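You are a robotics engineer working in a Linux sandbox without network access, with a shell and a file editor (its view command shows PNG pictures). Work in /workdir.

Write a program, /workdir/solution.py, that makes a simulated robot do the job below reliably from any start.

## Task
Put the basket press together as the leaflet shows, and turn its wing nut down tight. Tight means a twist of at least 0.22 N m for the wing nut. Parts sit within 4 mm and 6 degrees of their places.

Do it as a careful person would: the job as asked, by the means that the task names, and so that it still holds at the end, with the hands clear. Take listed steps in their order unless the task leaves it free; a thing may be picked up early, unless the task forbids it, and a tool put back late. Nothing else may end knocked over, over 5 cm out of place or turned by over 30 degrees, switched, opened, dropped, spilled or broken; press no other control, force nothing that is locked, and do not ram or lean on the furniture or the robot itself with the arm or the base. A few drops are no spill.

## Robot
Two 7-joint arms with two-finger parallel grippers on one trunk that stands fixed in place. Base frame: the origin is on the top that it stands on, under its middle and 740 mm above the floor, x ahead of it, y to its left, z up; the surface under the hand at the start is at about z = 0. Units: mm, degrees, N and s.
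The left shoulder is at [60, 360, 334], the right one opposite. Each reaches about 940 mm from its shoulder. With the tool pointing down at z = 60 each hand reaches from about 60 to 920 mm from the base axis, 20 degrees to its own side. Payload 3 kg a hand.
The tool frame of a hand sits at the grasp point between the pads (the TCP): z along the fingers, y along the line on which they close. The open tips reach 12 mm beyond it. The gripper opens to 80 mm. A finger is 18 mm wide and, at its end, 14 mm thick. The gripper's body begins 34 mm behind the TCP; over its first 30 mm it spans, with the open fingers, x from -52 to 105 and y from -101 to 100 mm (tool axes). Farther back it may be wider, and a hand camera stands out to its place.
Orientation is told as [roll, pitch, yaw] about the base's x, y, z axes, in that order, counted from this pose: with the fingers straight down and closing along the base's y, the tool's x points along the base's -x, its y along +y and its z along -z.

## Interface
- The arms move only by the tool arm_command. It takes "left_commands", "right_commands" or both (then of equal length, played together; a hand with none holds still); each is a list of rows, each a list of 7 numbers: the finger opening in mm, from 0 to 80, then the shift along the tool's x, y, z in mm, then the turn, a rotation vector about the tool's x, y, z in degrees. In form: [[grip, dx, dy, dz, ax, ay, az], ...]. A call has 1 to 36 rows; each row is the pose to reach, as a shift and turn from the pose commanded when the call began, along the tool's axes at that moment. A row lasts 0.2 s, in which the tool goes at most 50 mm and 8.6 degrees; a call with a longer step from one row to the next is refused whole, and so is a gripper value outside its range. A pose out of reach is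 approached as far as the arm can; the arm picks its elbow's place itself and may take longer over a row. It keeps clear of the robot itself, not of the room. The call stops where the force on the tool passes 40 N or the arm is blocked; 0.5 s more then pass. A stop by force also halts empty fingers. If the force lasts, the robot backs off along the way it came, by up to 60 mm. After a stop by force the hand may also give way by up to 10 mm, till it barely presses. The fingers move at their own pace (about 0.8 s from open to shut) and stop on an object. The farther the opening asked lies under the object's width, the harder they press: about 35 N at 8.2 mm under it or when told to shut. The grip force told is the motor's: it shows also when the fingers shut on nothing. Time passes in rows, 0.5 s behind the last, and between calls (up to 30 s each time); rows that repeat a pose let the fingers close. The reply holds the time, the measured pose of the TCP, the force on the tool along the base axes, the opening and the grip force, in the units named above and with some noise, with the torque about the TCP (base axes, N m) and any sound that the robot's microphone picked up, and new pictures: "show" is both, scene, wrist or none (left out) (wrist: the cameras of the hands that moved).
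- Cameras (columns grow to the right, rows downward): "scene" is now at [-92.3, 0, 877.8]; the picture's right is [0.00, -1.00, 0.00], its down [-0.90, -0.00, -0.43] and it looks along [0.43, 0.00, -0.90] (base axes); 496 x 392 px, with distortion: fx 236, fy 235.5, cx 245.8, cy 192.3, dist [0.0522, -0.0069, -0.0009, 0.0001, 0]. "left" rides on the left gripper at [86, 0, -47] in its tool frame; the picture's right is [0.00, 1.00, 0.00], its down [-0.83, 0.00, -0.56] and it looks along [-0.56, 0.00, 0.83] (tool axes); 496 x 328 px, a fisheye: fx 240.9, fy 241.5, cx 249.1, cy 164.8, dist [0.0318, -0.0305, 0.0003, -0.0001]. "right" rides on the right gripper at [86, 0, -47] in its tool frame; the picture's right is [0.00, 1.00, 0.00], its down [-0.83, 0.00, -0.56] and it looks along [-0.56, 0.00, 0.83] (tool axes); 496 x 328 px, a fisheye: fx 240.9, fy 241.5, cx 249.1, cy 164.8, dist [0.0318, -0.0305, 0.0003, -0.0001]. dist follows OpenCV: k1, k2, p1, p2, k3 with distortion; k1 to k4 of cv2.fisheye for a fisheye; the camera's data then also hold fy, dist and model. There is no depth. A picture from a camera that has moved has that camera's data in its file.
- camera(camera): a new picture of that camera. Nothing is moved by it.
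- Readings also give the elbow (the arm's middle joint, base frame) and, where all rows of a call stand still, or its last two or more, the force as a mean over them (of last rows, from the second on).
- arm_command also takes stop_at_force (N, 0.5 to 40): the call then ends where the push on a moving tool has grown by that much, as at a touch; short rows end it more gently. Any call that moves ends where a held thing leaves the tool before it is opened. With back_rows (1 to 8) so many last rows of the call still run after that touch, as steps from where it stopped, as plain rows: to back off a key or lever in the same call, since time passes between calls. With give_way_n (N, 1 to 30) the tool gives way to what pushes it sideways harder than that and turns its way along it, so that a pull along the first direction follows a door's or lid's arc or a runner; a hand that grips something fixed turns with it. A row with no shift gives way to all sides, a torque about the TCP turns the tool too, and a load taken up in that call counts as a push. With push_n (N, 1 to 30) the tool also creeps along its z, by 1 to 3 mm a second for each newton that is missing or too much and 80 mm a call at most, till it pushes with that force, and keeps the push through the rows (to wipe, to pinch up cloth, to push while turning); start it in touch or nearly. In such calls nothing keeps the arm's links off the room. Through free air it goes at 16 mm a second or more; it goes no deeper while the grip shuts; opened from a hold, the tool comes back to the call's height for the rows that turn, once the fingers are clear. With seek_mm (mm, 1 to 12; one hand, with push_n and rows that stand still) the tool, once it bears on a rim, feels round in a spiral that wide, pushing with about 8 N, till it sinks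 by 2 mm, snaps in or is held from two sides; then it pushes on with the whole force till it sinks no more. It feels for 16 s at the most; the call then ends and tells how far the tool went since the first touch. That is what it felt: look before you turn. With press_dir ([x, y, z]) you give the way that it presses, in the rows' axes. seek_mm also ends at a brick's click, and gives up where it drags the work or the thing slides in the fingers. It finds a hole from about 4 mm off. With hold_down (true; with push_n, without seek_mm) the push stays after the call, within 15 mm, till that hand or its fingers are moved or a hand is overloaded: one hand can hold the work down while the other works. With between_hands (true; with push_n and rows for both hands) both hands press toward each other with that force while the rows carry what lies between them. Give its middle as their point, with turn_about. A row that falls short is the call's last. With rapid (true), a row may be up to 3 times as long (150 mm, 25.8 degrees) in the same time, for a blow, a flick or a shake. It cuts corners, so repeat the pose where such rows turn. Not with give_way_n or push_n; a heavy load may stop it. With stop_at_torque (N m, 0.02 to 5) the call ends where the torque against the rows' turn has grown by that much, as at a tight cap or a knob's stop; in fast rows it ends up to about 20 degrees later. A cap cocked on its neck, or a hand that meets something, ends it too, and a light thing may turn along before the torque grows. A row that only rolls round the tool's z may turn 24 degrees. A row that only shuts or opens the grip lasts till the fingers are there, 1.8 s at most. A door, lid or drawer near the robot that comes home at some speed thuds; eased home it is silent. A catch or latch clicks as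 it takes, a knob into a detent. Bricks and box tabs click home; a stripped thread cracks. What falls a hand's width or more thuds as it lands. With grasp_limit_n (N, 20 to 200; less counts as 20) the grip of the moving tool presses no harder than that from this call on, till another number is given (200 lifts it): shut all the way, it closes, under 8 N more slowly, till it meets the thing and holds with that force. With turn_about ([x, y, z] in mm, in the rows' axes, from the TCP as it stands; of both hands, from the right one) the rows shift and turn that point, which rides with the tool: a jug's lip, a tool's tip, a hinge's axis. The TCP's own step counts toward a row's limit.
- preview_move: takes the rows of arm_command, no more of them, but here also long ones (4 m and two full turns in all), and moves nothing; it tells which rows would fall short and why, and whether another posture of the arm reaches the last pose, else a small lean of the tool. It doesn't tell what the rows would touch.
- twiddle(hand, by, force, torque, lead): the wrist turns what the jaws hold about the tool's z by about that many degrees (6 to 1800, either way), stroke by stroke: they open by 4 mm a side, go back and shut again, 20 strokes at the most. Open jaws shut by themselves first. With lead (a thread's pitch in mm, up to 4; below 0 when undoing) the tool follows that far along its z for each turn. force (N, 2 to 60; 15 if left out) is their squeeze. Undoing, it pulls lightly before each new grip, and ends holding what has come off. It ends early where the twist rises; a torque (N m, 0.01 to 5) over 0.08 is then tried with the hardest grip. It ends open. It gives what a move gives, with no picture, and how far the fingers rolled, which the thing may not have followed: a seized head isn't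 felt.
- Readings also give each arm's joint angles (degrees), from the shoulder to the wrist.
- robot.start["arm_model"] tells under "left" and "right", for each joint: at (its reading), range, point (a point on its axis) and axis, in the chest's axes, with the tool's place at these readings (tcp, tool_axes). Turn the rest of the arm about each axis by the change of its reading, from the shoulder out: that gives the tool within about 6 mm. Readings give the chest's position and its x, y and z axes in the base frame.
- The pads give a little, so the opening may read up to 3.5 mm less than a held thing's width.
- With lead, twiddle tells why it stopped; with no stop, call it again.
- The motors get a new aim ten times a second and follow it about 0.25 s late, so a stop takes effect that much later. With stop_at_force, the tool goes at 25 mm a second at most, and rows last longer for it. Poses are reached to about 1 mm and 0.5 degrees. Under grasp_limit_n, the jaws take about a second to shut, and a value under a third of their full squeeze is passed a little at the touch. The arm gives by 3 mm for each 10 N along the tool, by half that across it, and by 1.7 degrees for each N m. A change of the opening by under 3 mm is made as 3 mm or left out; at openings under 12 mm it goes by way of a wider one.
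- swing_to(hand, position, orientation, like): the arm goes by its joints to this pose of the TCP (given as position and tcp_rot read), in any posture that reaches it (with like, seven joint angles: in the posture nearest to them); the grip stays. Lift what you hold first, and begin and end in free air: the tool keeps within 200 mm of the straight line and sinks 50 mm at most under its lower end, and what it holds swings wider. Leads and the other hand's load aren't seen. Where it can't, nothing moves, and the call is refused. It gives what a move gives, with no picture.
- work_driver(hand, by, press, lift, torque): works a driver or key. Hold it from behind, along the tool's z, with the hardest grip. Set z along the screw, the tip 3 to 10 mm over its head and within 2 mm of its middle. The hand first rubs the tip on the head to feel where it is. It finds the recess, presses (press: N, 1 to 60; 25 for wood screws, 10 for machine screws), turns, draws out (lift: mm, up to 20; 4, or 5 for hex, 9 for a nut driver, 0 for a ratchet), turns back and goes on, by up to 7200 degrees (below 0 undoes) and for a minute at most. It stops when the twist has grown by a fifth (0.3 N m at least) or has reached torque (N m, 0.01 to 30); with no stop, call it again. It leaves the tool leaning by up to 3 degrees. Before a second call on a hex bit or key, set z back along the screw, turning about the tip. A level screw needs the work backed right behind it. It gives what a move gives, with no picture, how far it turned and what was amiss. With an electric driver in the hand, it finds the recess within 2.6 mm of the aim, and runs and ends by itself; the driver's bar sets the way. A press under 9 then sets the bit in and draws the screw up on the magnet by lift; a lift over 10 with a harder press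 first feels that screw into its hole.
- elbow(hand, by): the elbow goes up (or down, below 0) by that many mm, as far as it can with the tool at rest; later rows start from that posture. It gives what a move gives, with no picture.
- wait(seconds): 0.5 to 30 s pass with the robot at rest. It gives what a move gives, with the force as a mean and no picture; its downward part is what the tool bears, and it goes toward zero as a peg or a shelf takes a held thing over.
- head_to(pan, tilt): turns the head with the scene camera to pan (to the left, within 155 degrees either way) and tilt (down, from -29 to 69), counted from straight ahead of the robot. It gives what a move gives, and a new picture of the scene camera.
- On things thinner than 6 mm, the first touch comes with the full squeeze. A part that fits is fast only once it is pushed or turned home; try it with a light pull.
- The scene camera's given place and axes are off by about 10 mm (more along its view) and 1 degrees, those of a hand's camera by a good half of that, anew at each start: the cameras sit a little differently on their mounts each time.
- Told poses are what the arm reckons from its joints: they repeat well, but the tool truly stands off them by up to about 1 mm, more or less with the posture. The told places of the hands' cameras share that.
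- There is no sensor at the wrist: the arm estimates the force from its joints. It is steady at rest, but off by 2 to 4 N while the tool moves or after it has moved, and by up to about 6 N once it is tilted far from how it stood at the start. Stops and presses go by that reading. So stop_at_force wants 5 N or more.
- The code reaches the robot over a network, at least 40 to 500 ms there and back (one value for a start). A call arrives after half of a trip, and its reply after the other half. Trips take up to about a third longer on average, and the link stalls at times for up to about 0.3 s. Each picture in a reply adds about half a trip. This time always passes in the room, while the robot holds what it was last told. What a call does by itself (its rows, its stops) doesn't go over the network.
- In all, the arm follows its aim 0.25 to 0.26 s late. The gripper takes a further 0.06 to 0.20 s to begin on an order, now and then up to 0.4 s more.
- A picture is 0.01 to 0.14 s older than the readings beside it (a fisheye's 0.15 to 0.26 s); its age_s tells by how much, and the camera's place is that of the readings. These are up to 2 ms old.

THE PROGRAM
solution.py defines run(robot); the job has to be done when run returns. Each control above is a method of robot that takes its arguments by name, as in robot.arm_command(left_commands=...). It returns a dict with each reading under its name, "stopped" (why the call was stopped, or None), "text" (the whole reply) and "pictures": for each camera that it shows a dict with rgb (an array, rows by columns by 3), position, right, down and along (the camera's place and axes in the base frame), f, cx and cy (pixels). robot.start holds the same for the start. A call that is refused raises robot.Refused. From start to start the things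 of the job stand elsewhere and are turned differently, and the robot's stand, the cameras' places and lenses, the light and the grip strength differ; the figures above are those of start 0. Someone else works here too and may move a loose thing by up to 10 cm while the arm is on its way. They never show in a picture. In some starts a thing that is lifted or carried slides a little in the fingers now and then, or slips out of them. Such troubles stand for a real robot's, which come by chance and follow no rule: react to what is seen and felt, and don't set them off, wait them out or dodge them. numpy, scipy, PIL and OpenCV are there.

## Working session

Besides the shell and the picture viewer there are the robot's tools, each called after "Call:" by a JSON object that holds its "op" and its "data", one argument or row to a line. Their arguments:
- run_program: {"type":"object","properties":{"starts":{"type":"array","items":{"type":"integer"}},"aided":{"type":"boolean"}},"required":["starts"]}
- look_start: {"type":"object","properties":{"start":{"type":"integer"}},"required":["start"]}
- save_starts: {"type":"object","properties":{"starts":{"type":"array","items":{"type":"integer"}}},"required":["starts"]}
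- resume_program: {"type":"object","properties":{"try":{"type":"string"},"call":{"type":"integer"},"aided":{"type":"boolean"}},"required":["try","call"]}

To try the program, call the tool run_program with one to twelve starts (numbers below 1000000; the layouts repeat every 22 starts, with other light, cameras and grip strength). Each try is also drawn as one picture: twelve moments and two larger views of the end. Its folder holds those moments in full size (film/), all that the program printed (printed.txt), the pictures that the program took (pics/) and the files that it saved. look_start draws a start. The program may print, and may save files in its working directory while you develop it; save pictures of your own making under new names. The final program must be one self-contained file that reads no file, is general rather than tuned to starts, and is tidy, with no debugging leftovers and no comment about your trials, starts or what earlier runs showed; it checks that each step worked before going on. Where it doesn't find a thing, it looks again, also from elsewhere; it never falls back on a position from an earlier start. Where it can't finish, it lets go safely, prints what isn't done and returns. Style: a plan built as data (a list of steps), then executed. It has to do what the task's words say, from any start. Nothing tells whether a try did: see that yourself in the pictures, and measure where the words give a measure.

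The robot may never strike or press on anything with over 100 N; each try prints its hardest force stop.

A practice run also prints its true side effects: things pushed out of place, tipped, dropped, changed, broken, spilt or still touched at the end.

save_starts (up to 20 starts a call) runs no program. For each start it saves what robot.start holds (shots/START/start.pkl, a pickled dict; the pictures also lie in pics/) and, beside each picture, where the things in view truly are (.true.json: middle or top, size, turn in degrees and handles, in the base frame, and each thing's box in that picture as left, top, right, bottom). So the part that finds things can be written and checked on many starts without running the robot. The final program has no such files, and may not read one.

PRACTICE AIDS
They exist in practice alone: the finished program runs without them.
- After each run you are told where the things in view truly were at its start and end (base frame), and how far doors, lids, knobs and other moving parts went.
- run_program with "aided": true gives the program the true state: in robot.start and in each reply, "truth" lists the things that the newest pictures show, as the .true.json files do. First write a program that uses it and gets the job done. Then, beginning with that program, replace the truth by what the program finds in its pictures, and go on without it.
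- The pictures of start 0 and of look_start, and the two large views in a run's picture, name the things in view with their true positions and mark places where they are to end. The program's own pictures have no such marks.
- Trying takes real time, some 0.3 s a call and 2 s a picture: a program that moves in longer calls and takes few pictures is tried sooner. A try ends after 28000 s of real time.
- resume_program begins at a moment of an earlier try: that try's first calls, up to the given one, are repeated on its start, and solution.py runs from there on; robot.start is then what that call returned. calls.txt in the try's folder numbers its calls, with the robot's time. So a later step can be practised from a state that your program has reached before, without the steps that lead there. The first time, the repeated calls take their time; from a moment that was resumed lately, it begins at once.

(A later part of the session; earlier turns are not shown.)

View /tmp/m1.png

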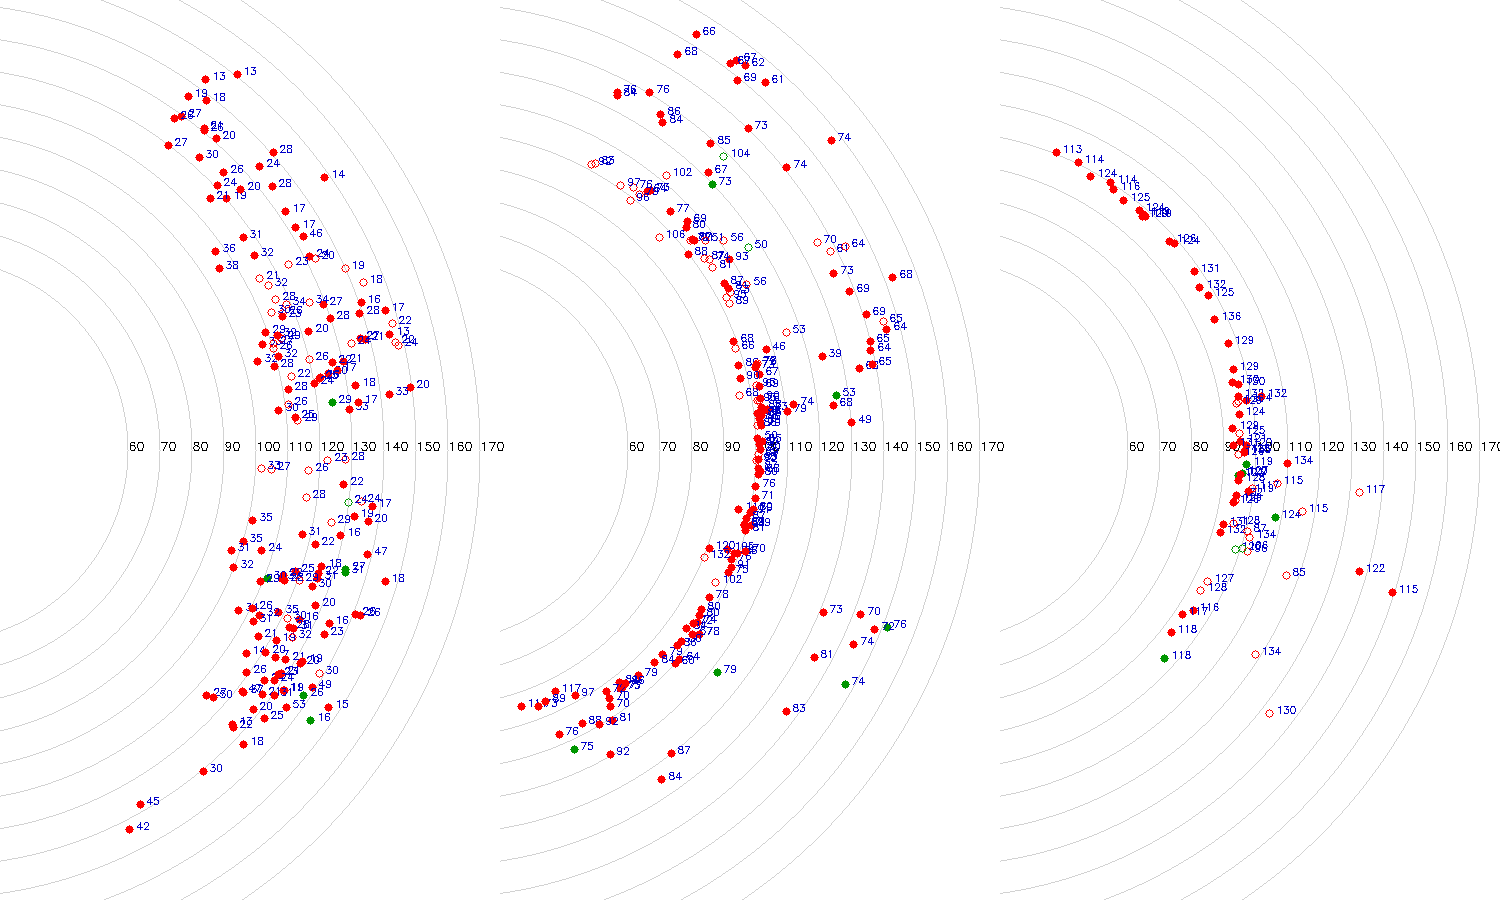

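```bash
cd /workdir; wc -l src/*.py dev/*.py; cat src/00_head.py src/20_body.py
```

```text
    91 src/00_head.py
   133 src/10_shapes.py
   108 src/20_body.py
   293 src/30_vision.py
    85 src/35_parts.py
   223 src/40_motion.py
   125 src/45_planning.py
   165 src/50_finding.py
   290 src/55_job.py
    26 src/60_plan.py
    30 dev/base0.py
     9 dev/cache.py
    42 dev/cam0.py
   105 dev/debug.py
    34 dev/dims.py
     9 dev/ed.py
    16 dev/kin0.py
  1557 dev/lib.py
     9 dev/mont.py
    16 dev/rect.py
    34 dev/t_find.py
    17 dev/t_nut.py
    21 dev/t_nut2.py
    16 dev/t_plan.py
    16 dev/t_probe.py
    19 dev/t_shove.py
    76 dev/util.py
     2 dev/x0.py
     2 dev/x1.py
    31 dev/x2.py
    23 dev/x_survey.py
  3623 total
"""Puts the basket press together as its leaflet shows and turns the wing nut down tight.

Things are found by matching the edges of their shapes in the cameras' pictures. For each part a grasp is
planned that suits both the place where it lies and its seat. The job itself is the list PLAN at the end.
Units: mm, degrees, N, N m. A pose is a 4 x 4 matrix, in the base frame unless said otherwise.
"""
import math
from collections import Counter, namedtuple
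from contextlib import suppress

import cv2
import numpy as np
from scipy.spatial.transform import Rotation


class Trouble(Exception):
    """A step did not work as planned."""


class NoWay(Trouble):
    """An arm cannot get to where it is wanted."""


# ---------------------------------------------------------------- poses

def frame(position=(0, 0, 0), axes=np.eye(3)):
    pose = np.eye(4)
    pose[:3, :3], pose[:3, 3] = axes, position
    return pose


def shift(x=0.0, y=0.0, z=0.0):
    return frame((x, y, z))


def turn(x=0.0, y=0.0, z=0.0):
    return frame(axes=Rotation.from_rotvec([x, y, z], degrees=True).as_matrix())


def step_of(six):
    """The pose, or poses, made of a shift and a rotation vector."""
    six = np.asarray(six, float)
    pose = np.zeros(six.shape[:-1] + (4, 4))
    pose[..., :3, :3] = Rotation.from_rotvec(six[..., 3:], degrees=True).as_matrix()
    pose[..., :3, 3], pose[..., 3, 3] = six[..., :3], 1.0
    return pose


def six_of(pose):
    return np.r_[pose[:3, 3], Rotation.from_matrix(pose[:3, :3]).as_rotvec(degrees=True)]


def inverse(pose):
    return frame(-pose[:3, 3] @ pose[:3, :3], pose[:3, :3].T)


def placed(pose, points):
    """Points given in a pose (or in each of many poses), seen from outside."""
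    return np.asarray(points, float) @ np.swapaxes(pose[..., :3, :3], -1, -2) + pose[..., None, :3, 3]


def norm(vectors):
    return np.linalg.norm(vectors, axis=-1)


def unit(vectors):
    return vectors / (norm(vectors)[..., None] + 1e-12)


def angle_between(a, b):
    return math.degrees(math.acos(np.clip(np.dot(a, b), -1, 1)))


def tilt_of(pose):
    return angle_between(pose[:3, 2], (0, 0, 1))


def level(pose):
    """The pose on the table under this one, without its tilt."""
    return shift(*pose[:2, 3]) @ turn(z=math.degrees(math.atan2(pose[1, 0], pose[0, 0])))


FINGERS_DOWN = turn(y=180)


def tool_pose(position, orientation):
    return frame(position, Rotation.from_euler("xyz", orientation, degrees=True).as_matrix()) @ FINGERS_DOWN


def orientation_of(pose):
    return Rotation.from_matrix((pose @ FINGERS_DOWN)[:3, :3]).as_euler("xyz", degrees=True)
# ---------------------------------------------------------------- the robot's body

# The left arm is the mirror image of the right one. Joints and links are given for the right arm stretched
# upward, from its shoulder: a joint as its axis (1 is y, 2 is z) and its offset from the joint before it.
SHOULDER = np.array([60.0, -360.0, 334.0])
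JOINTS = [(2, (0, 0, 0)), (1, (0, 0, 0)), (2, (0, 0, 316)), (1, (82.5, 0, 0)), (2, (-82.5, 0, 384)),
          (1, (0, 0, 0)), (2, (-88, 0, 207))]
JOINT_RANGE = np.array([(-164, 164), (-99, 99), (-164, 164), (6, 174), (-164, 164), (-33, 179), (-209, 119)])
MIRROR = {"right": np.eye(4), "left": np.diag([1.0, -1, 1, 1])}
OTHER = {"left": "right", "right": "left"}
# Balls that cover the arm: link, middle in that link's frame, radius. The last link's frame is the tool's.
BALLS = np.array(
    [(0, 0, -72, 0, 57), (0, 0, -25, -30, 60), (1, 0, 72, 0, 57), (1, 0, 25, 50, 60), (1, 0, 0, 120, 60),
     (1, 0, 0, 170, 60), (2, 0, 0, -100, 60), (2, 15, 10, -55, 55), (2, 82, 58, 0, 55), (3, 0, -58, 0, 55),
     (3, 0, 0, 0, 55), (3, -70, -10, 55, 55), (3, -82, 0, 100, 58), (4, 0, 0, -220, 58), (4, 0, 45, -175, 48),
     (4, 0, 80, -125, 36), (4, 0, 90, -70, 36), (4, 0, 75, 0, 54), (5, 0, 0, 0, 50), (5, -85, 0, 15, 48),
     (5, -85, 0, -35, 50), (6, 0, 0, -140, 48), (6, 38, -50, -128, 28), (6, -38, 0, -60, 26),
     (6, 55, 0, -82, 14), (6, 93, 0, -60, 20), (6, 0, -42, -12, 26), (6, 0, 42, -12, 26), (6, 0, 0, -10, 24)]
    + [(6, 0, y, z, 34) for y in (-75, -25, 25, 75) for z in (-58, -90)], float)
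BALL_LINK, BALL_RADIUS = BALLS[:, 0].astype(int), BALLS[:, 4]
COLUMN = Shape([Tube(0, 71, 0, 100), Tube(0, 65, 100, 135), Tube(0, 58, 135, 334), box(-160, -45, -95, 95, 0, 100)])
MAST = Shape([Tube(0, 70, 0, 150), Tube(0, 35, 150, 900)])
TRUNK = [(COLUMN, shift(60, -360)), (COLUMN, shift(60, 360)), (MAST, np.eye(4))]
TRUNK_MARGIN = 30.0  # the robot keeps its hands so far from its own body
CAMERA_MOUNT = frame((86.5, 0, -47.3), np.array([(0, 1, 0), (-0.8274, 0, -0.5616), (-0.5616, 0, 0.8274)]).T)


def spin(axis, degrees):
    """Rotation matrices about y (axis 1) or z (axis 2), for an array of angles."""
    a = np.radians(degrees)
    i, j = (2, 0) if axis == 1 else (0, 1)
    out = np.zeros(np.shape(a) + (3, 3))
    out[..., axis, axis] = 1
    out[..., i, i] = out[..., j, j] = np.cos(a)
    out[..., j, i], out[..., i, j] = np.sin(a), -np.sin(a)
    return out


def link_poses(hand, postures):
    """The poses of the seven links, for each row of joint angles."""
    pose, links = frame(SHOULDER), []
    for (axis, offset), angles in zip(JOINTS, np.atleast_2d(postures).T):
        joint = np.tile(frame(offset), (len(angles), 1, 1))
        joint[:, :3, :3] = spin(axis, angles)
        pose = pose @ joint
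        links.append(pose)
    return MIRROR[hand] @ np.stack(links, axis=1) @ MIRROR[hand]


def arm_balls(hand, postures):
    links = link_poses(hand, postures)[:, BALL_LINK]
    return np.einsum("pbij,bj->pbi", links[..., :3, :3], BALLS[:, 1:4] @ MIRROR[hand][:3, :3]) + links[..., :3, 3]


def postures_for(hand, pose):
    """All postures that give the tool this pose, with the last joint taken in small steps."""
    pose = MIRROR[hand] @ pose @ MIRROR[hand]
    q7 = np.tile(np.arange(*JOINT_RANGE[6], 1.5), 2)
    branch = np.repeat([1, -1], len(q7) // 2)
    link6 = pose[:3, :3] @ spin(2, -q7)
    wrist = pose[:3, 3] - link6 @ JOINTS[6][1] - SHOULDER
    upper, fore = np.add(JOINTS[2][1], JOINTS[3][1]), np.array(JOINTS[4][1])
    straight = angle_between(unit(upper), unit(fore))
    with np.errstate(invalid="ignore"):
        bend = (norm(wrist) ** 2 - upper @ upper - fore @ fore) / (2 * norm(upper) * norm(fore))
        q4 = straight + np.degrees(np.arccos(bend))
        in4, in6 = spin(1, -q4) @ upper + fore, np.einsum("pij,pi->pj", link6, wrist)
        q6 = np.degrees(branch * np.arccos(in4[:, 2] / np.hypot(in6[:, 0], in6[:, 2]))
                        - np.arctan2(in6[:, 0], in6[:, 2]))
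    in5 = np.einsum("pij,pj->pi", spin(1, q6), in6)
    q5 = np.degrees(np.arctan2(0, in4[:, 0]) - np.arctan2(in5[:, 1], in5[:, 0]))
    link3 = link6 @ spin(1, -q6) @ spin(2, -q5) @ spin(1, -q4)
    q1 = np.degrees(np.arctan2(link3[:, 1, 2], link3[:, 0, 2]))
    q2 = np.degrees(np.arccos(np.clip(link3[:, 2, 2], -1, 1)))
    q3 = np.degrees(np.arctan2(link3[:, 2, 1], -link3[:, 2, 0]))
    found = np.r_[np.c_[q1, q2, q3, q4, q5, q6, q7], np.c_[q1 + 180, -q2, q3 + 180, q4, q5, q6, q7]]
    found[:, :6] = (found[:, :6] + 180) % 360 - 180
    return found[((found > JOINT_RANGE[:, 0]) & (found < JOINT_RANGE[:, 1])).all(1)]


def grid(xs, ys, zs):
    return np.stack(np.meshgrid(xs, ys, zs), axis=-1).reshape(-1, 3).astype(float)


HAND_BODY = np.vstack(
    [grid(np.linspace(-18, 18, 7), np.linspace(-100, 100, 33), [-34]),
     grid([-22, 22], np.linspace(-102, 102, 27), [-44]), grid([-28, 28], np.linspace(-102, 102, 15), [-62, -90]),
     grid([-52, -44, -36, -28], np.linspace(-17, 17, 5), [-42]), grid([-52], [-17, 0, 17], [-60, -78]),
     placed(CAMERA_MOUNT, grid([-13, 0, 13], [-13, 0, 13], [0, -13, -27])),
     line((25, 0, -88), (85, 0, -64), 10)[:, :3]])


def finger_points(opening):
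    half = np.vstack([grid([-9, 0, 9], [0, 7, 14], [-4, 4, 12]), grid([-10, 0, 10], [12, 20], [-10]),
                      grid([-10, 0, 10], [18, 26], [-17, -27])]) + (0, opening / 2, 0)
    return np.vstack([half, half * (1, -1, 1)])


def fingers(opening):
    """The fingers as the hand's camera sees them; the edges are those of the black pads."""
    solids, edges = [box(-20, 20, -103, 103, -90, -33)], []
    for side in (-1, 1):
        def y(depth):
            return side * (opening / 2 + depth)
        solids += [box(-9, 9, *sorted((y(0), y(15))), -5.5, 11.5), box(-10, 10, *sorted((y(8), y(27))), -34, -5.5)]
        edges += [line((8.75, y(9.5), -4), (8.75, y(9.5), 10.5), 12), line((8.75, y(1), 10.8), (8.75, y(9), 10.8), 8),
                  line((-8.75, y(1), -4.2), (-8.75, y(7), -4.2), 6)]
    return Shape(solids, edges)
```

```bash
cd /workdir; cat src/55_job.py src/60_plan.py
```

```text
# ---------------------------------------------------------------- the job

TWIST_STOP, TWIST_WANTED = 0.45, 0.4  # with room for the noise of the torque reading


class Job(Scout):
    """Handles the parts."""

    def __init__(self, robot):
        super().__init__(robot)
        self.carried, self.put_off = None, Counter()

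    def holds(self, carry):
        return -5 < self.opening(carry.hand) - carry.grip.width < 3

    def take(self, carry):
        name, hand, grip = carry.name, carry.hand, carry.grip
        shape, pose = self.things[name]
        tool = pose @ carry.taken @ grip.pose
        self.go(hand, tool @ shift(z=-STAND_OFF), tool, lifted(tool))
        self.move(hand, grip=grip.opening, rest=0)
        pose, score = follow(shape, pose, (4, 4, 2, 1.5, 1.5, 3), [self.look(hand)], self.others(name),
                             shift(*pose[:3, 3]))
        if score < 0.35:
            raise Trouble(f"the {name} is no longer where it was")
        self.set_part(name, pose)
        pose = self.things[name].pose
        tool = pose @ carry.taken @ grip.pose
        self.glide(hand, tool @ shift(z=-35))
        if self.feel(hand, tool, pace=3, force=8) < 4:
            self.move(hand, grip=0, rest=4)
        if not self.holds(carry):
            self.withdraw(hand, grip.opening)
            raise Trouble(f"the fingers do not get hold of the {name}")
        tool = self.tool(hand)
        self.carried, self.held[hand] = carry, Thing(shape, inverse(tool) @ pose @ carry.taken)
        del self.things[name]
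        if shape is STAVE and abs(pose[2, 2]) > 0.9:
            # A wiggle keeps the light rack from coming up with the stave.
            self.run_through(hand, [shift(z=0.55 * k) @ tool @ shift(y=1.0 - k // 2 % 2 * 2) for k in range(1, 35)])
        self.glide(hand, shift(z=30) @ tool if self.on_press(pose) else lifted(tool), pace=6)
        self.check_hold(carry)

    def check_hold(self, carry):
        """Makes sure that the hand still holds its part, and sees how. Returns the view."""
        if not self.holds(carry):
            raise Trouble(f"the {carry.name} has slipped")
        view, (shape, pose) = self.look(carry.hand), self.held[carry.hand]
        pose, _ = follow(shape, view.tool @ pose, (2.5, 1, 3, 1.5, 6, 1.5), [view], self.others(), view.tool)
        self.held[carry.hand] = Thing(shape, inverse(view.tool) @ pose)
        return view

    def bring(self, carry, target, entry):
        """Brings the held part over its target, in a posture from which it can be lowered to there."""
        tool = target @ carry.grip.pose
        above = shift(z=entry + HOVER) @ tool
        rise = min(entry, least_rise(self.others(), tool, carry.grip, entry))
        self.go(carry.hand, self.in_free_air(carry.hand, above), above, shift(z=rise) @ tool)

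    def let_go(self, carry):
        if not self.holds(carry):
            raise Trouble(f"the {carry.name} has slipped")
        self.move(carry.hand, grip=loose_of(carry.grip), rest=3)
        self.held.clear()

    def withdraw(self, hand, opening):
        self.move(hand, grip=opening)
        self.glide(hand, self.tool(hand) @ shift(z=-STAND_OFF), pace=8)

    def set_down(self, carry):
        hand = carry.hand
        self.bring(carry, carry.target, 0)
        self.check_hold(carry)
        shape, in_hand = self.held[hand]
        tool = carry.target @ inverse(in_hand)
        self.glide(hand, shift(z=8) @ tool, pace=10)
        self.move(hand, shift(z=-3) @ tool, pace=0.8, stop_at_force=6)
        self.let_go(carry)
        self.things[carry.name] = Thing(shape, carry.target)
        self.withdraw(hand, carry.grip.opening)

    def sees_press(self, carry):
        """Looks at the held part and past it. Tells whether the press is seen where it is thought to be."""
        view = self.check_hold(carry)
        shape, pose = self.held[carry.hand]
        pose, score = track(PRESS, level(self.press), (1.5, 1.5, 1, 0.15, 0.15, 0.5), [view],
                            self.others("press") + [(shape, view.tool @ pose)], 2)
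        if score > SURE:
            self.set_press(pose)
        return score > SURE

    def aim(self, carry, seat):
        """Holds the part just over the way into a seat. Returns the tool's pose with the part in that seat."""
        above = shift(z=part_of(carry.name).entry + HOVER)
        for _ in range(3):
            self.glide(carry.hand, above @ self.press @ seat @ inverse(self.held[carry.hand].pose), pace=12)
            self.sees_press(carry)
            tool = self.press @ seat @ inverse(self.held[carry.hand].pose)
            if norm(six_of(inverse(self.tool(carry.hand)) @ above @ tool)) < 1.2:
                break
        return tool

    def insert(self, carry):
        hand, part, seat = carry.hand, part_of(carry.name), inverse(self.press) @ carry.target
        self.bring(carry, self.press @ seat, part.entry)
        if not self.sees_press(carry):
            self.measure_press(hand)
            self.bring(carry, self.press @ seat, part.entry)
            self.sees_press(carry)
        for dx, dy in ((0, 0), (0, 0), (2.5, 0), (-2.5, 0), (0, 2), (0, -2)):
            tool = self.aim(carry, seat @ shift(dx, dy))
            rise = min(least_rise(self.others(), tool, carry.grip, part.entry), part.entry - 4)
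            inside = max(rise, part.entry - 10)
            if self.feel(hand, shift(z=inside) @ tool, pace=1.5) < 2.5:
                break
            self.glide(hand, self.in_free_air(hand, self.tool(hand)), pace=8)
            self.sees_press(carry)
        else:
            raise Trouble(f"the {carry.name} does not go in")
        if rise < inside:
            self.feel(hand, shift(z=rise + 1) @ tool, pace=4)
        self.let_go(carry)
        self.set_fitted(carry.name, seat)

    def push_home(self, name, hand):
        """Pushes a part down with the fingertips, and feels by that whether it sits at the right height."""
        shape, pose = self.things[name]
        seat = self.fitted.pop(name)
        top = placed(seat, shape.surface)[:, 2].max()
        tool = frame((*pose[:2, 3], 0), self.tool(hand)[:3, :3])
        tool[2, 3] = top - placed(tool, grid([-9, 9], [0], [12]))[:, 2].min()
        above = shift(z=SPINDLE_TOP + 8 - top if shape is HOOP else 8) @ tool
        self.glide(hand, shift(z=above[2, 3] - self.tool(hand)[2, 3]) @ self.tool(hand), pace=8)
        self.move(hand, above, grip=part_of(name).push, rest=4)
        for force in (10, 22):
            excess = self.feel(hand, shift(z=-8) @ tool, pace=1.2, force=force) - 8
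            if excess < 1.5:
                break
        print("  PUSHED", name, round(excess, 1))
        self.glide(hand, above, pace=8)
        self.glide(hand, above @ shift(z=-STAND_OFF))
        if abs(excess) > 2.5:
            raise Trouble(f"the top of the {name} is felt {excess:.0f} mm off its place")
        self.set_fitted(name, seat)

    def varied(self, usable):
        """The grips, ranked the more at random the more often this step has gone wrong."""
        return [grip._replace(cost=grip.cost + max(0, self.setbacks - 1) * self.random.uniform()) for grip in usable]

    def plan_fit(self, name):
        part, seats = part_of(name), self.free_seats(name)
        seats = [seats[self.setbacks % len(seats)]] if part.shape is STAVE else seats
        targets = [self.press @ seat @ twin for seat in seats for twin in part.twins]
        return plan_carry(self, name, part, self.varied(part.grips), targets, part.entry)

    def plan_shift(self, name):
        part = part_of(name)
        for targets in resting_places(self, name, self.things[name]):
            carry = plan_carry(self, name, part, self.varied(part.grips + part.pinches), targets, 0)
            if carry:
                return carry
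        self.put_off[name] += 1
        raise Trouble(f"there is no way to take the {name}")

    def on_press(self, pose):
        return norm((pose - self.press)[:2, 3]) < 100

    def seat_reached(self, name):
        """The seat in which a loose part happens to sit already, or None."""
        pose = inverse(self.press) @ self.things[name].pose
        near = [seat for seat in self.free_seats(name) if norm((pose - seat)[:3, 3]) < 3 and abs(pose[2, 2]) > 0.995]
        return near[0] if near else None

    def fit(self, name, look_first=True):
        """Puts a part in its seat; one that cannot be held for that as it lies is stood up elsewhere first."""
        for _ in range(5):
            if look_first:
                self.locate(name)
            seat = self.seat_reached(name)
            if seat is not None:
                return self.set_fitted(name, seat)
            carry = self.plan_fit(name)
            if carry:
                self.take(carry)
                self.insert(carry)
                if part_of(name).push is None:
                    return self.withdraw(carry.hand, carry.grip.opening)
                return self.push_home(name, carry.hand)
            carry, look_first = self.plan_shift(name), True
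            self.take(carry)
            self.set_down(carry)
        raise Trouble(f"the {name} cannot be held so as to fit it")

    def fit_stave(self):
        """Fits one more stave: first one that lies on the press, then the standing ones, then the rest."""
        def rank(name):
            pose = self.things[name].pose if name in self.things else None
            if pose is None:
                return self.put_off[name], 0 if name in self.last_seen else 3
            return self.put_off[name], 0 if self.on_press(pose) else 1 if tilt_of(pose) < 15 else 2
        name = min((name for name in STAVES if name not in self.fitted), key=rank)
        self.fit(name, look_first=self.setbacks > 0 or rank(name)[1] != 1)

    def sight_nut(self, hand):
        """Sees how high the nut is on the spindle and how its wings stand."""
        view, seat = self.look(hand), self.fitted.pop("nut")
        found = [track(NUT, self.press @ seat @ way, (0.7, 0.7, 2, 1, 1, 8), [view], self.others("nut"), 2)
                 for way in spun(20, whole=180)]
        pose = inverse(self.press) @ surest("nut on the spindle", sorted(found, key=lambda pair: -pair[1]))
        self.set_fitted("nut", frame((0, 0, pose[2, 3]), level(pose)[:3, :3]))
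        return self.things["nut"].pose

    def screw(self, hand, by, pace, **options):
        """Turns the tool about its own axis, following the thread. Tells why it stopped short, if it did."""
        angles = np.linspace(0, by, min(34, math.ceil(abs(by) / pace)) + 1)[1:]
        return self.run_through(hand, [self.tool(hand) @ shift(z=angle * PITCH / 360) @ turn(z=angle)
                                       for angle in [*angles, by, by]], **options)

    def twist_held(self, hand):
        """Turns a little further and lets go. Returns the twist that the nut has stood."""
        self.screw(hand, 4, 2)
        loaded = self.reply[hand + "_ft_torque"][2]
        self.move(hand, grip=72, rest=2)
        return loaded - self.reply[hand + "_ft_torque"][2]

    def turn_down(self, hand="right"):
        """Turns the nut by its hub in half turns, till it stands the twist wanted down on the collar."""
        if "nut" not in self.fitted:
            self.fit("nut")
        self.measure_press(hand)
        over = [self.things["nut"].pose @ way @ shift(z=STAND_OFF) @ FINGERS_DOWN for way in spun(30)]
        middle = min(over, key=lambda pose: self.choose_posture(hand, [pose])[1])
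        self.go(hand, middle, middle @ shift(z=STAND_OFF))
        self.sight_nut(hand)
        self.feel(hand, middle @ shift(z=STAND_OFF - 3), pace=4)
        middle, tight = middle @ turn(z=EASY_POSTURE[6] - self.posture(hand)[6]), 0
        for _ in range(30):
            nut = self.sight_nut(hand)
            to_go = self.fitted["nut"][2, 3] - NUT_TIGHT_Z
            middle[:3, 3] = (nut @ shift(z=3))[:3, 3]
            wings = inverse(middle) @ nut
            start = (math.degrees(math.atan2(wings[1, 0], wings[0, 0])) + 120) % 180 - 120
            now = six_of(inverse(middle) @ self.tool(hand))[5]
            self.run_through(hand, [middle @ turn(z=angle) for angle in np.linspace(now, start, 14)])
            self.move(hand, grip=0, rest=0)
            if self.screw(hand, 110 - start, 5, stop_at_torque=TWIST_STOP, **({"push_n": 5} if to_go > 6.5 else {})):
                twist = self.twist_held(hand)
                print("  TWIST", round(twist, 2), round(to_go, 1))
                tight += twist > TWIST_WANTED
            else:
                self.move(hand, grip=72, rest=0)
            if tight == 2:
                break
        to_go = (inverse(self.press) @ self.sight_nut(hand))[2, 3] - NUT_TIGHT_Z
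        self.withdraw(hand, 72)
        if tight < 2 or to_go > 3:
            raise Trouble(f"the nut is not tight on the collar, {to_go:.0f} mm above it")

    def free_hands(self):
        """Puts down a part that is still held, or notes where it was lost."""
        if not self.held:
            return
        carry = self.carried
        hand, (shape, in_hand) = carry.hand, self.held[carry.hand]
        places = resting_places(self, carry.name, Thing(shape, self.tool(hand) @ in_hand)) if self.holds(carry) else []
        for targets in places:
            target = easiest(self, hand, ways_to_put(self.others(), targets, carry.grip, 0), 30)[1]
            if target is not None and self.held and self.holds(carry):
                with suppress(Trouble):
                    self.set_down(carry._replace(target=target))
        if self.held:
            self.held.clear()
            self.last_seen[carry.name] = self.tool(hand)[:2, 3]
            self.move(hand, grip=loose_of(carry.grip), rest=3)

    def carry_out(self, step):
        """Does a step of the plan, over again if it goes wrong. Tells whether it is done."""
        for self.setbacks in range(ATTEMPTS):
            try:
                step.action(self, *step.arguments)
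                return True
            except (Trouble, self.robot.Refused) as trouble:
                print(f"Trouble when trying to {step.words}: {trouble}")
                self.free_hands()
        return False

    def stand_clear(self):
        for hand in OTHER:
            with suppress(Trouble, self.robot.Refused):
                self.park(hand)
# ---------------------------------------------------------------- the plan

ATTEMPTS = 7
Step = namedtuple("Step", "words action arguments", defaults=[()])
PLAN = [
    Step("find the press", Job.find_press),
    Step("calibrate the left camera", Job.calibrate, ["left"]),
    Step("find the staves", Job.find_staves),
    Step("calibrate the right camera", Job.calibrate, ["right"]),
    Step("find the fittings", Job.find_fittings),
    Step("put the plate on the spindle", Job.fit, ["plate"]),
    Step("put the block on the plate", Job.fit, ["block"]),
    *[Step(f"fill stave slot {k + 1}", Job.fit_stave) for k in range(len(STAVES))],
    Step("put the hoop over the staves", Job.fit, ["hoop"]),
    Step("put the collar on the block", Job.fit, ["collar"]),
    Step("put the wing nut on the spindle", Job.fit, ["nut"]),
    Step("turn the wing nut down tight", Job.turn_down),
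]


def run(robot):
    job, to_do = Job(robot), list(PLAN)
    while to_do and job.carry_out(to_do[0]):
        to_do.pop(0)
    job.stand_clear()
    print("Not done: " + "; ".join(step.words for step in to_do) if to_do else "The press is together, its nut tight.")
```

```bash
cd /workdir; cat src/45_planning.py
```

```text
# ---------------------------------------------------------------- planning a carry

STAND_OFF, HOVER = 55.0, 10.0
# taken: the twin in which the part is gripped. target: the part's pose at the end.
Carry = namedtuple("Carry", "cost name hand grip taken target")


def loose_of(grip):
    return max(14.0, grip.width + 6)


def lifted(tool):
    return shift(z=22) @ tool @ shift(z=-18)


def least_rise(things, tool, grip, entry):
    """How far above a pose the hand has to stop for want of room, when it comes straight down."""
    rises = np.r_[np.arange(0, 20), np.arange(20, entry + HOVER, 4)]
    tools = np.array([shift(z=rise) @ tool for rise in rises])
    fingers_gap, body_gap = hand_gaps(things, tools, (grip.width, loose_of(grip)))
    blocked = np.flatnonzero((fingers_gap < 0.9) | (body_gap < 3))
    return np.r_[rises, np.inf][blocked.max(initial=-1) + 1]


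def ways_to_take(things, part, pose, grip):
    """Each twin in which the hand has room for this grip: its cost, the tool's poses, and the twin."""
    tools = pose @ np.array(part.twins) @ grip.pose
    from_above = tools[:, 2, 2] < -0.3
    tools, twins = tools[from_above], np.array(part.twins)[from_above]
    sweep = tools[:, None] @ np.array([shift(z=-back) for back in (0, 12, 30, STAND_OFF)])
    fingers_gap, body_gap = (gap.min(1) for gap in hand_gaps(things, sweep, [grip.opening]))
    body_gap = np.minimum(body_gap, trunk_gap(sweep, grip.opening).min(1) + 1)
    return [(3 * math.exp(-body_gap[k] / 6), [tool @ shift(z=-STAND_OFF), tool, lifted(tool)], twins[k])
            for k, tool in enumerate(tools) if fingers_gap[k] > 0.3 and body_gap[k] > 3]


def ways_to_put(things, targets, grip, entry):
    """Each target to which the hand has room to bring a part: its cost, the tool's poses, and the target."""
    ways = []
    for target in targets:
        tool = target @ grip.pose
        rise = least_rise(things, tool, grip, entry) if tool[2, 2] < 0.1 else np.inf
        if rise <= max(entry - 4, 1):
            ways.append((rise / 10, [shift(z=entry + HOVER) @ tool, shift(z=rise) @ tool], target))
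    return ways


def easiest(cell, hand, ways, limit):
    """The cost and the outcome of the way that suits this arm best, if it costs less than the limit."""
    best = (limit, None)
    at_least = [cost + np.mean([strain(postures_for(hand, pose)).min(initial=np.inf) for pose in poses])
                for cost, poses, _ in ways]
    for k in np.argsort(at_least):
        cost, poses, outcome = ways[k]
        if at_least[k] < best[0]:
            best = min(best, (cost + cell.choose_posture(hand, poses)[1], outcome), key=lambda way: way[0])
    return best


def plan_carry(cell, name, part, usable, targets, entry):
    """The easiest way to bring a part to one of the targets with one of the usable grips, or None."""
    pose, best = cell.things[name].pose, Carry(30.0, name, None, None, None, None)
    for grip in sorted(usable, key=lambda grip: grip.cost):
        takes = ways_to_take(cell.others(), part, pose, grip) if grip.cost + 1 < best.cost else []
        for hand in sorted(OTHER, reverse=bool(pose[1, 3] < 0)):
            take_cost, taken = easiest(cell, hand, takes, best.cost - grip.cost - 0.5)
            if taken is not None:
                puts = ways_to_put(cell.others(name), targets, grip, entry)
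                put_cost, target = easiest(cell, hand, puts, best.cost - grip.cost - take_cost)
                if target is not None:
                    best = Carry(grip.cost + take_cost + put_cost, name, hand, grip, taken, target)
    return best if best.hand else None


def free_spots(cell, name):
    """A few well-spread places on the table or on the fittings' board that have room for a part."""
    spots = grid(np.arange(240, 520, 20), np.arange(-440, 561 if name in STAVES else 121, 20), [0, 10])
    footprint = spots[:, None] + np.vstack([(0, 0, 0), circle(45, 0)[::4, :3]])
    level_top = abs(np.minimum(distance_to(cell.others(name), footprint + (0, 0, 5)), footprint[..., 2] + 5) - 5) < 1
    room = distance_to(cell.others("board"), spots + (0, 0, 15), 110.0) * level_top.all(1)
    sides = [spots[(room > max(50, room[side].max() - 20)) & side] for side in (spots[:, 1] <= 0, spots[:, 1] > 0)]
    return np.vstack([spread_out(side[np.argsort(abs(side[:, 0] - 420))], 2) for side in sides])


def resting_places(cell, name, thing):
    """Lists of poses in which to put a part down: upright, else nearly so, else on its side, else as it is."""
    spots, choices = free_spots(cell, name), [[UPRIGHT]]
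    if thing.shape is not STAVE:
        choices.append([turn(x=20), turn(y=20)])
    if tilt_of(thing.pose) > 110:
        choices.append([turn(x=90), turn(x=-90)])
    for tilts in choices + [[frame(axes=thing.pose[:3, :3])]]:
        rests = resting(thing.shape, [way for tilt in tilts for way in spun(30, tilt)], [0.2])
        yield [shift(*spot) @ rest for spot in spots for rest in rests]


def plan_shove(cell, name, length=40.0):
    """A hand, and the poses between which one of its open fingers hooks a part toward more room; or None."""
    (shape, pose), open_hand = cell.things[name], fingers(80)
    points = placed(pose, shape.surface[::4])
    foot = np.r_[pose[:2, 3], points[:, 2].min()]
    # A trial: the fingertip's place; the tool's heading, lean and roll; which finger; the shove's heading.
    span = np.array([shape.radius + 15, shape.radius + 15, 10, 180, 30, 40, 1, 180])
    trials = (0, 0, 15, 0, 30, 0, 0, 0) + cell.random.uniform(-span, span, (12000, 8))
    for spread in (0.15, 0.1, 0.06, 0.03, 0.0):
        starts = np.tile(np.eye(4), (len(trials), 1, 1))
        starts[:, :3, :3] = spin(2, trials[:, 3]) @ spin(1, trials[:, 4]) @ spin(2, trials[:, 5]) @ FINGERS_DOWN[:3, :3]
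        starts[:, :3, 3] = foot + trials[:, :3] - 47 * np.sign(trials[:, 6:7]) * starts[:, :3, 1] - 8 * starts[:, :3, 2]
        ways = spin(2, trials[:, 7])[..., 0]
        paths = step_of(np.linspace(0, length, 6)[:, None, None] * np.c_[ways, 0 * ways]) @ starts
        room = distance_to(cell.others(name, "board") + TRUNK, foot + (0, 0, 15) + np.r_[[(0, 0, 0)], 10 * ways], 200.0)
        touched = open_hand.distance(placed(np.linalg.inv(paths), points)) < 0
        gain = np.logical_or.accumulate(touched).mean((0, 2)) * ((room[1:] - room[0]) / 10 - 0.4)
        trials, paths, gain = trials[gain > 0], paths[:, gain > 0], gain[gain > 0]
        gap = trunk_gap(paths[::5], 80).min(0) - 1
        for things, tools in ((cell.others(), paths[0]), (cell.others(name), paths[-1])):
            fingers_gap, body_gap = hand_gaps(things, tools, [80])
            gap = np.minimum.reduce([gap, fingers_gap - 2, body_gap - 4])
        best = np.argsort(-np.log(gain) - gap.clip(max=0.5) / (0.2 + 60 * spread))[:150]
        trials = np.repeat(trials[best], 20, axis=0) + cell.random.normal(size=(20 * len(best), 8)) * span * spread
    for k in best[gap[best] > 0]:
        for hand in sorted(OTHER, reverse=bool(pose[1, 3] < 0)):
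            if cell.choose_posture(hand, [paths[0, k] @ shift(z=-STAND_OFF), paths[0, k], paths[-1, k]])[1] < 8:
                return hand, paths[0, k], paths[-1, k]
    return None
```

```bash
cd /workdir; cat src/40_motion.py
```

```text
# ---------------------------------------------------------------- moving

EASY_POSTURE = np.array([0, -10, 0, 130, 0, 60, -45])
PARKED = np.array([-35, -20, 0, 125, 0, 75, -45])
Thing = namedtuple("Thing", "shape pose")


def strain(postures):
    """How awkward each posture is."""
    to_limit = np.minimum(postures - JOINT_RANGE[:, 0], JOINT_RANGE[:, 1] - postures)
    return (((postures - EASY_POSTURE) / (90, 70, 60, 90, 70, 90, 150)) ** 2
            + 2 * np.exp(-to_limit / (10, 10, 10, 3, 10, 10, 15))).sum(1)


class Cell:
    """The robot, what it knows of the things round it, and moves that keep clear of them."""

    def __init__(self, robot):
        self.robot, self.reply = robot, robot.start
        self.things, self.held, self.random = {}, {}, np.random.default_rng(0)
        self.grip = {hand: 80.0 for hand in OTHER}
        self.mount = {hand: CAMERA_MOUNT for hand in OTHER}

    def tool(self, hand):
        return tool_pose(self.reply[hand + "_position"], self.reply[hand + "_tcp_rot"])

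    def posture(self, hand):
        return np.array(self.reply[hand + "_joint angles"], float)

    def opening(self, hand):
        return self.reply[hand + "_gripper_width"]

    def others(self, *names):
        return [thing for name, thing in self.things.items() if name not in names]

    def look(self, hand):
        picture = self.robot.camera(camera=hand)["pictures"][hand]
        return View(picture, self.tool(hand), self.mount[hand], self.opening(hand))

    def run_through(self, hand, poses, **options):
        """Takes the tool through some poses, one for each row. Tells why it stopped short, if it did."""
        rows = [[self.grip[hand], *six_of(inverse(self.tool(hand)) @ pose).tolist()] for pose in poses]
        self.reply = self.robot.arm_command(**{hand + "_commands": rows}, **options)
        return self.reply["stopped"]

    def move(self, hand, pose=None, grip=None, pace=25.0, rest=1, **options):
        """Goes straight to a pose at pace mm a row and rests there for some rows."""
        self.grip[hand] = self.grip[hand] if grip is None else float(np.clip(grip, 0, 80))
        six = np.zeros(6) if pose is None else six_of(inverse(self.tool(hand)) @ pose)
        count = min(36 - rest, max(1, math.ceil(norm(six[:3]) / pace), math.ceil(norm(six[3:]) / 8)))
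        shares = np.minimum(1, np.arange(1, count + rest + 1) / count)
        return self.run_through(hand, self.tool(hand) @ step_of(np.outer(shares, six)), **options)

    def glide(self, hand, pose, pace=20.0):
        """Goes straight to a pose through free air."""
        if self.move(hand, pose, pace=pace):
            raise Trouble(self.reply["stopped"])

    def feel(self, hand, pose, pace=2.0, force=10):
        """Goes slowly toward a pose till something holds the hand back. Tells how far short of it that is."""
        short, way = np.inf, unit((pose - self.tool(hand))[:3, 3])
        for _ in range(5):
            stopped = self.move(hand, pose, pace=pace, stop_at_force=force)
            short, before = (pose - self.tool(hand))[:3, 3] @ way, short
            if not stopped or short > before - 1:
                break
        return short

    def in_free_air(self, hand, pose):
        """The pose, or the lowest one above it, at which the hand and its load are well clear of all things."""
        points = [finger_points(self.opening(hand)), HAND_BODY[::3]]
        if hand in self.held:
            points.append(placed(self.held[hand].pose, self.held[hand].shape.surface))
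        for rise in range(0, 200, 10):
            if distance_to(self.others(), placed(shift(z=rise) @ pose, np.vstack(points))).min() > 32:
                return shift(z=rise) @ pose
        return pose

    def clearance(self, hand, postures, at_work=False):
        """For each posture, by how much each bit of the arm is clear. At work the hand may come near things."""
        balls, tools = arm_balls(hand, postures), link_poses(hand, postures)[:, 6]
        outer, inner, on_hand = BALL_LINK >= 4, BALL_LINK <= 1, (BALL_LINK == 6) & (BALLS[:, 3] > -100)
        on_arm = (BALL_LINK >= 2) & ~on_hand
        swept = on_arm if at_work else on_arm | on_hand
        other = arm_balls(OTHER[hand], PARKED if at_work else self.posture(OTHER[hand]))[0]
        room = np.minimum(distance_to(self.others(), balls[:, swept], 110.0), balls[:, swept, 2])
        own = norm(balls[:, outer, None] - balls[:, None, inner]) - BALL_RADIUS[inner]
        gaps = [room - BALL_RADIUS[swept] - 10,
                own.min(2) - BALL_RADIUS[outer] - 22,
                distance_to(TRUNK, balls[:, on_arm], 110.0) - BALL_RADIUS[on_arm] - TRUNK_MARGIN,
                (norm(balls[:, :, None] - other) - BALL_RADIUS).min(2) - BALL_RADIUS - 40]
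        if not at_work:
            gaps.append(trunk_gap(tools, self.opening(hand))[:, None])
        if hand in self.held and not at_work:
            load = placed(tools @ self.held[hand].pose, self.held[hand].shape.surface[::4])
            gaps.append(np.minimum(distance_to(self.others() + TRUNK, load), load[..., 2]) - 10)
        return np.hstack(gaps)

    def choose_posture(self, hand, poses):
        """The easiest posture for the first of some poses from which the arm can go on to the rest, and its cost."""
        later = cost = None
        for pose in poses[::-1]:
            postures = postures_for(hand, pose)
            own = strain(postures)
            postures, own = postures[own < 12], own[own < 12]
            if not len(postures) or trunk_gap(pose, 0) < 0:
                return None, np.inf
            gap = self.clearance(hand, postures, at_work=True).min(1)
            own += np.where(gap < 0, np.inf, 3 * np.exp(-gap.clip(0) / 10))
            if later is not None:
                own = own + (cost + (norm(postures[:, None] - later) / 50) ** 2).min(1)
            later, cost = postures, own
        return later[cost.argmin()], cost.min() / len(poses)

    def route(self, hand, goal, roundabout):
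        """Postures that lead from the present one to the goal with everything clear."""
        start = self.posture(hand)
        at_ends = self.clearance(hand, np.array([start, goal])) - 3

        def clear(way, margin):
            path = np.vstack([np.linspace(a, b, 2 + int(abs(b - a).max() / 3)) for a, b in zip(way, way[1:])])
            gone = np.r_[0, np.cumsum(norm(np.diff(link_poses(hand, path)[:, 6, :3, 3], axis=0)))][:, None]
            needed = np.minimum(at_ends[0] + gone / 10, at_ends[1] + (gone[-1] - gone) / 10).clip(max=margin)
            return (self.clearance(hand, path) >= needed).all()

        def raised(posture, height):
            pose = shift(z=height) @ link_poses(hand, posture)[0, 6]
            postures = np.vstack([postures_for(hand, pose), EASY_POSTURE])
            return postures[norm(postures - posture).argmin()]
        ways = [[]]
        for height in (60, 120, 200):
            ways += [[raised((start + goal) / 2, height)], [raised(start, height)], [raised(goal, height)],
                     [raised(start, height), raised(goal, height)]]
        ways = [] if roundabout else ways + [[EASY_POSTURE], [raised(start, 120), EASY_POSTURE, raised(goal, 120)]]
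        ways += [[(start + goal + EASY_POSTURE) / 3 + self.random.normal(size=7) * 20] for _ in range(60)]
        ways += [list((np.array([start, goal]) + EASY_POSTURE) / 2 + self.random.normal(size=(2, 7)) * 20)
                 for _ in range(60)]
        for margin, count in ((15, 13), (3, len(ways))):
            for between in ways[:count]:
                if clear([start, *between, goal], margin):
                    return [*between, goal]
        raise NoWay(f"no clear way for the {hand} arm")

    def swing(self, hand, posture):
        """Goes by the joints to a posture, in hops so short that the robot takes no other way."""
        start = self.posture(hand)
        hops = math.ceil((abs(posture - start) / (60, 45, 60, 45, 90, 90, 180)).max() - 0.01)
        for like in np.linspace(start, posture, hops + 1)[1:]:
            pose = link_poses(hand, like)[0, 6]
            self.reply = self.robot.swing_to(hand=hand, position=pose[:3, 3].tolist(), like=like.tolist(),
                                             orientation=orientation_of(pose).tolist())
            if self.reply["stopped"]:
                raise Trouble(self.reply["stopped"])

    def travel(self, hand, goal):
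        """Brings the arm to a posture."""
        for attempt in range(4):
            free = self.in_free_air(hand, self.tool(hand))
            if free[2, 3] > self.tool(hand)[2, 3]:
                self.glide(hand, free)
            with suppress(self.robot.Refused):
                for posture in self.route(hand, goal, roundabout=attempt > 0):
                    self.swing(hand, posture)
                return
        raise NoWay(f"the robot refuses every way for the {hand} arm")

    def park(self, hand):
        if norm((link_poses(hand, PARKED)[0, 6] - self.tool(hand))[:3, 3]) > 20:
            self.travel(hand, PARKED)

    def go(self, hand, *poses):
        """Brings the tool to the first of some poses, in a posture that suits all of them."""
        entry = self.in_free_air(hand, poses[0])
        from_above = entry[2, 3] > poses[0][2, 3]
        posture, cost = self.choose_posture(hand, [entry, *poses] if from_above else poses)
        if not np.isfinite(cost):
            raise NoWay(f"the {hand} hand does not reach {poses[0][:3, 3].round()}")
        self.park(OTHER[hand])
        self.travel(hand, posture)
        if from_above:
            self.glide(hand, poses[0])

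    def views_of(self, hand, target, distance, count, lean=25):
        """Pictures of a point from well-spread directions, which lean about so far from straight down."""
        if self.grip[hand] < 80 and hand not in self.held:
            self.move(hand, grip=80)
        angles = [(heading, slant) for heading in range(0, 360, 30) for slant in (-30, -15, 5, 25, 45)]
        tools = np.array([viewpoint(target, distance, *pair) for pair in angles])
        ways = (tools @ CAMERA_MOUNT)[:, :3, 2]
        sight = target - ways[:, None] * np.arange(45, distance, 8)[:, None]
        costs = np.array([strain(postures_for(hand, tool)).min(initial=np.inf) + ((abs(slant) - lean) / 20) ** 2
                          for tool, (_, slant) in zip(tools, angles)])
        costs += 3 * (distance_to(self.others(), sight).min(1) < 5)
        costs[(np.minimum(*hand_gaps(self.others(), tools, [80], 40.0)) < 40) | (trunk_gap(tools, 80) < 10)] = np.inf
        views = []
        while len(views) < count and np.isfinite(costs.min()):
            best = costs.argmin()
            costs[best] = np.inf
            if self.choose_posture(hand, [tools[best]])[1] < 8:
                with suppress(NoWay):
                    self.go(hand, tools[best])
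                    views.append(self.look(hand))
                    costs += 10 * np.exp(-(norm(ways - ways[best]) / 0.45) ** 2)
        if not views:
            raise NoWay(f"the {hand} hand cannot look at {np.round(target)}")
        return views


def hand_gaps(things, tools, openings, limit=15.0):
    """By how much the fingers, and the rest of the hand, are clear of the things and the table at each pose."""
    clouds = placed(tools, np.vstack([finger_points(opening) for opening in openings])), placed(tools, HAND_BODY)
    return [np.minimum(distance_to(things, points, limit), points[..., 2]).min(-1) for points in clouds]


def trunk_gap(tools, opening):
    """By how much the hand, at each pose, is outside the margin round the robot's body."""
    return distance_to(TRUNK, placed(tools, np.vstack([finger_points(opening), HAND_BODY]))).min(-1) - TRUNK_MARGIN


def viewpoint(target, distance, heading, lean):
    """The tool pose whose camera looks at the target toward a heading, leaning so far from straight down."""
    axes = turn(z=heading) @ turn(y=34 - lean) @ FINGERS_DOWN
    return shift(*target) @ frame(axes=(axes @ CAMERA_MOUNT)[:3, :3]) @ shift(z=-distance) @ inverse(CAMERA_MOUNT)
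```

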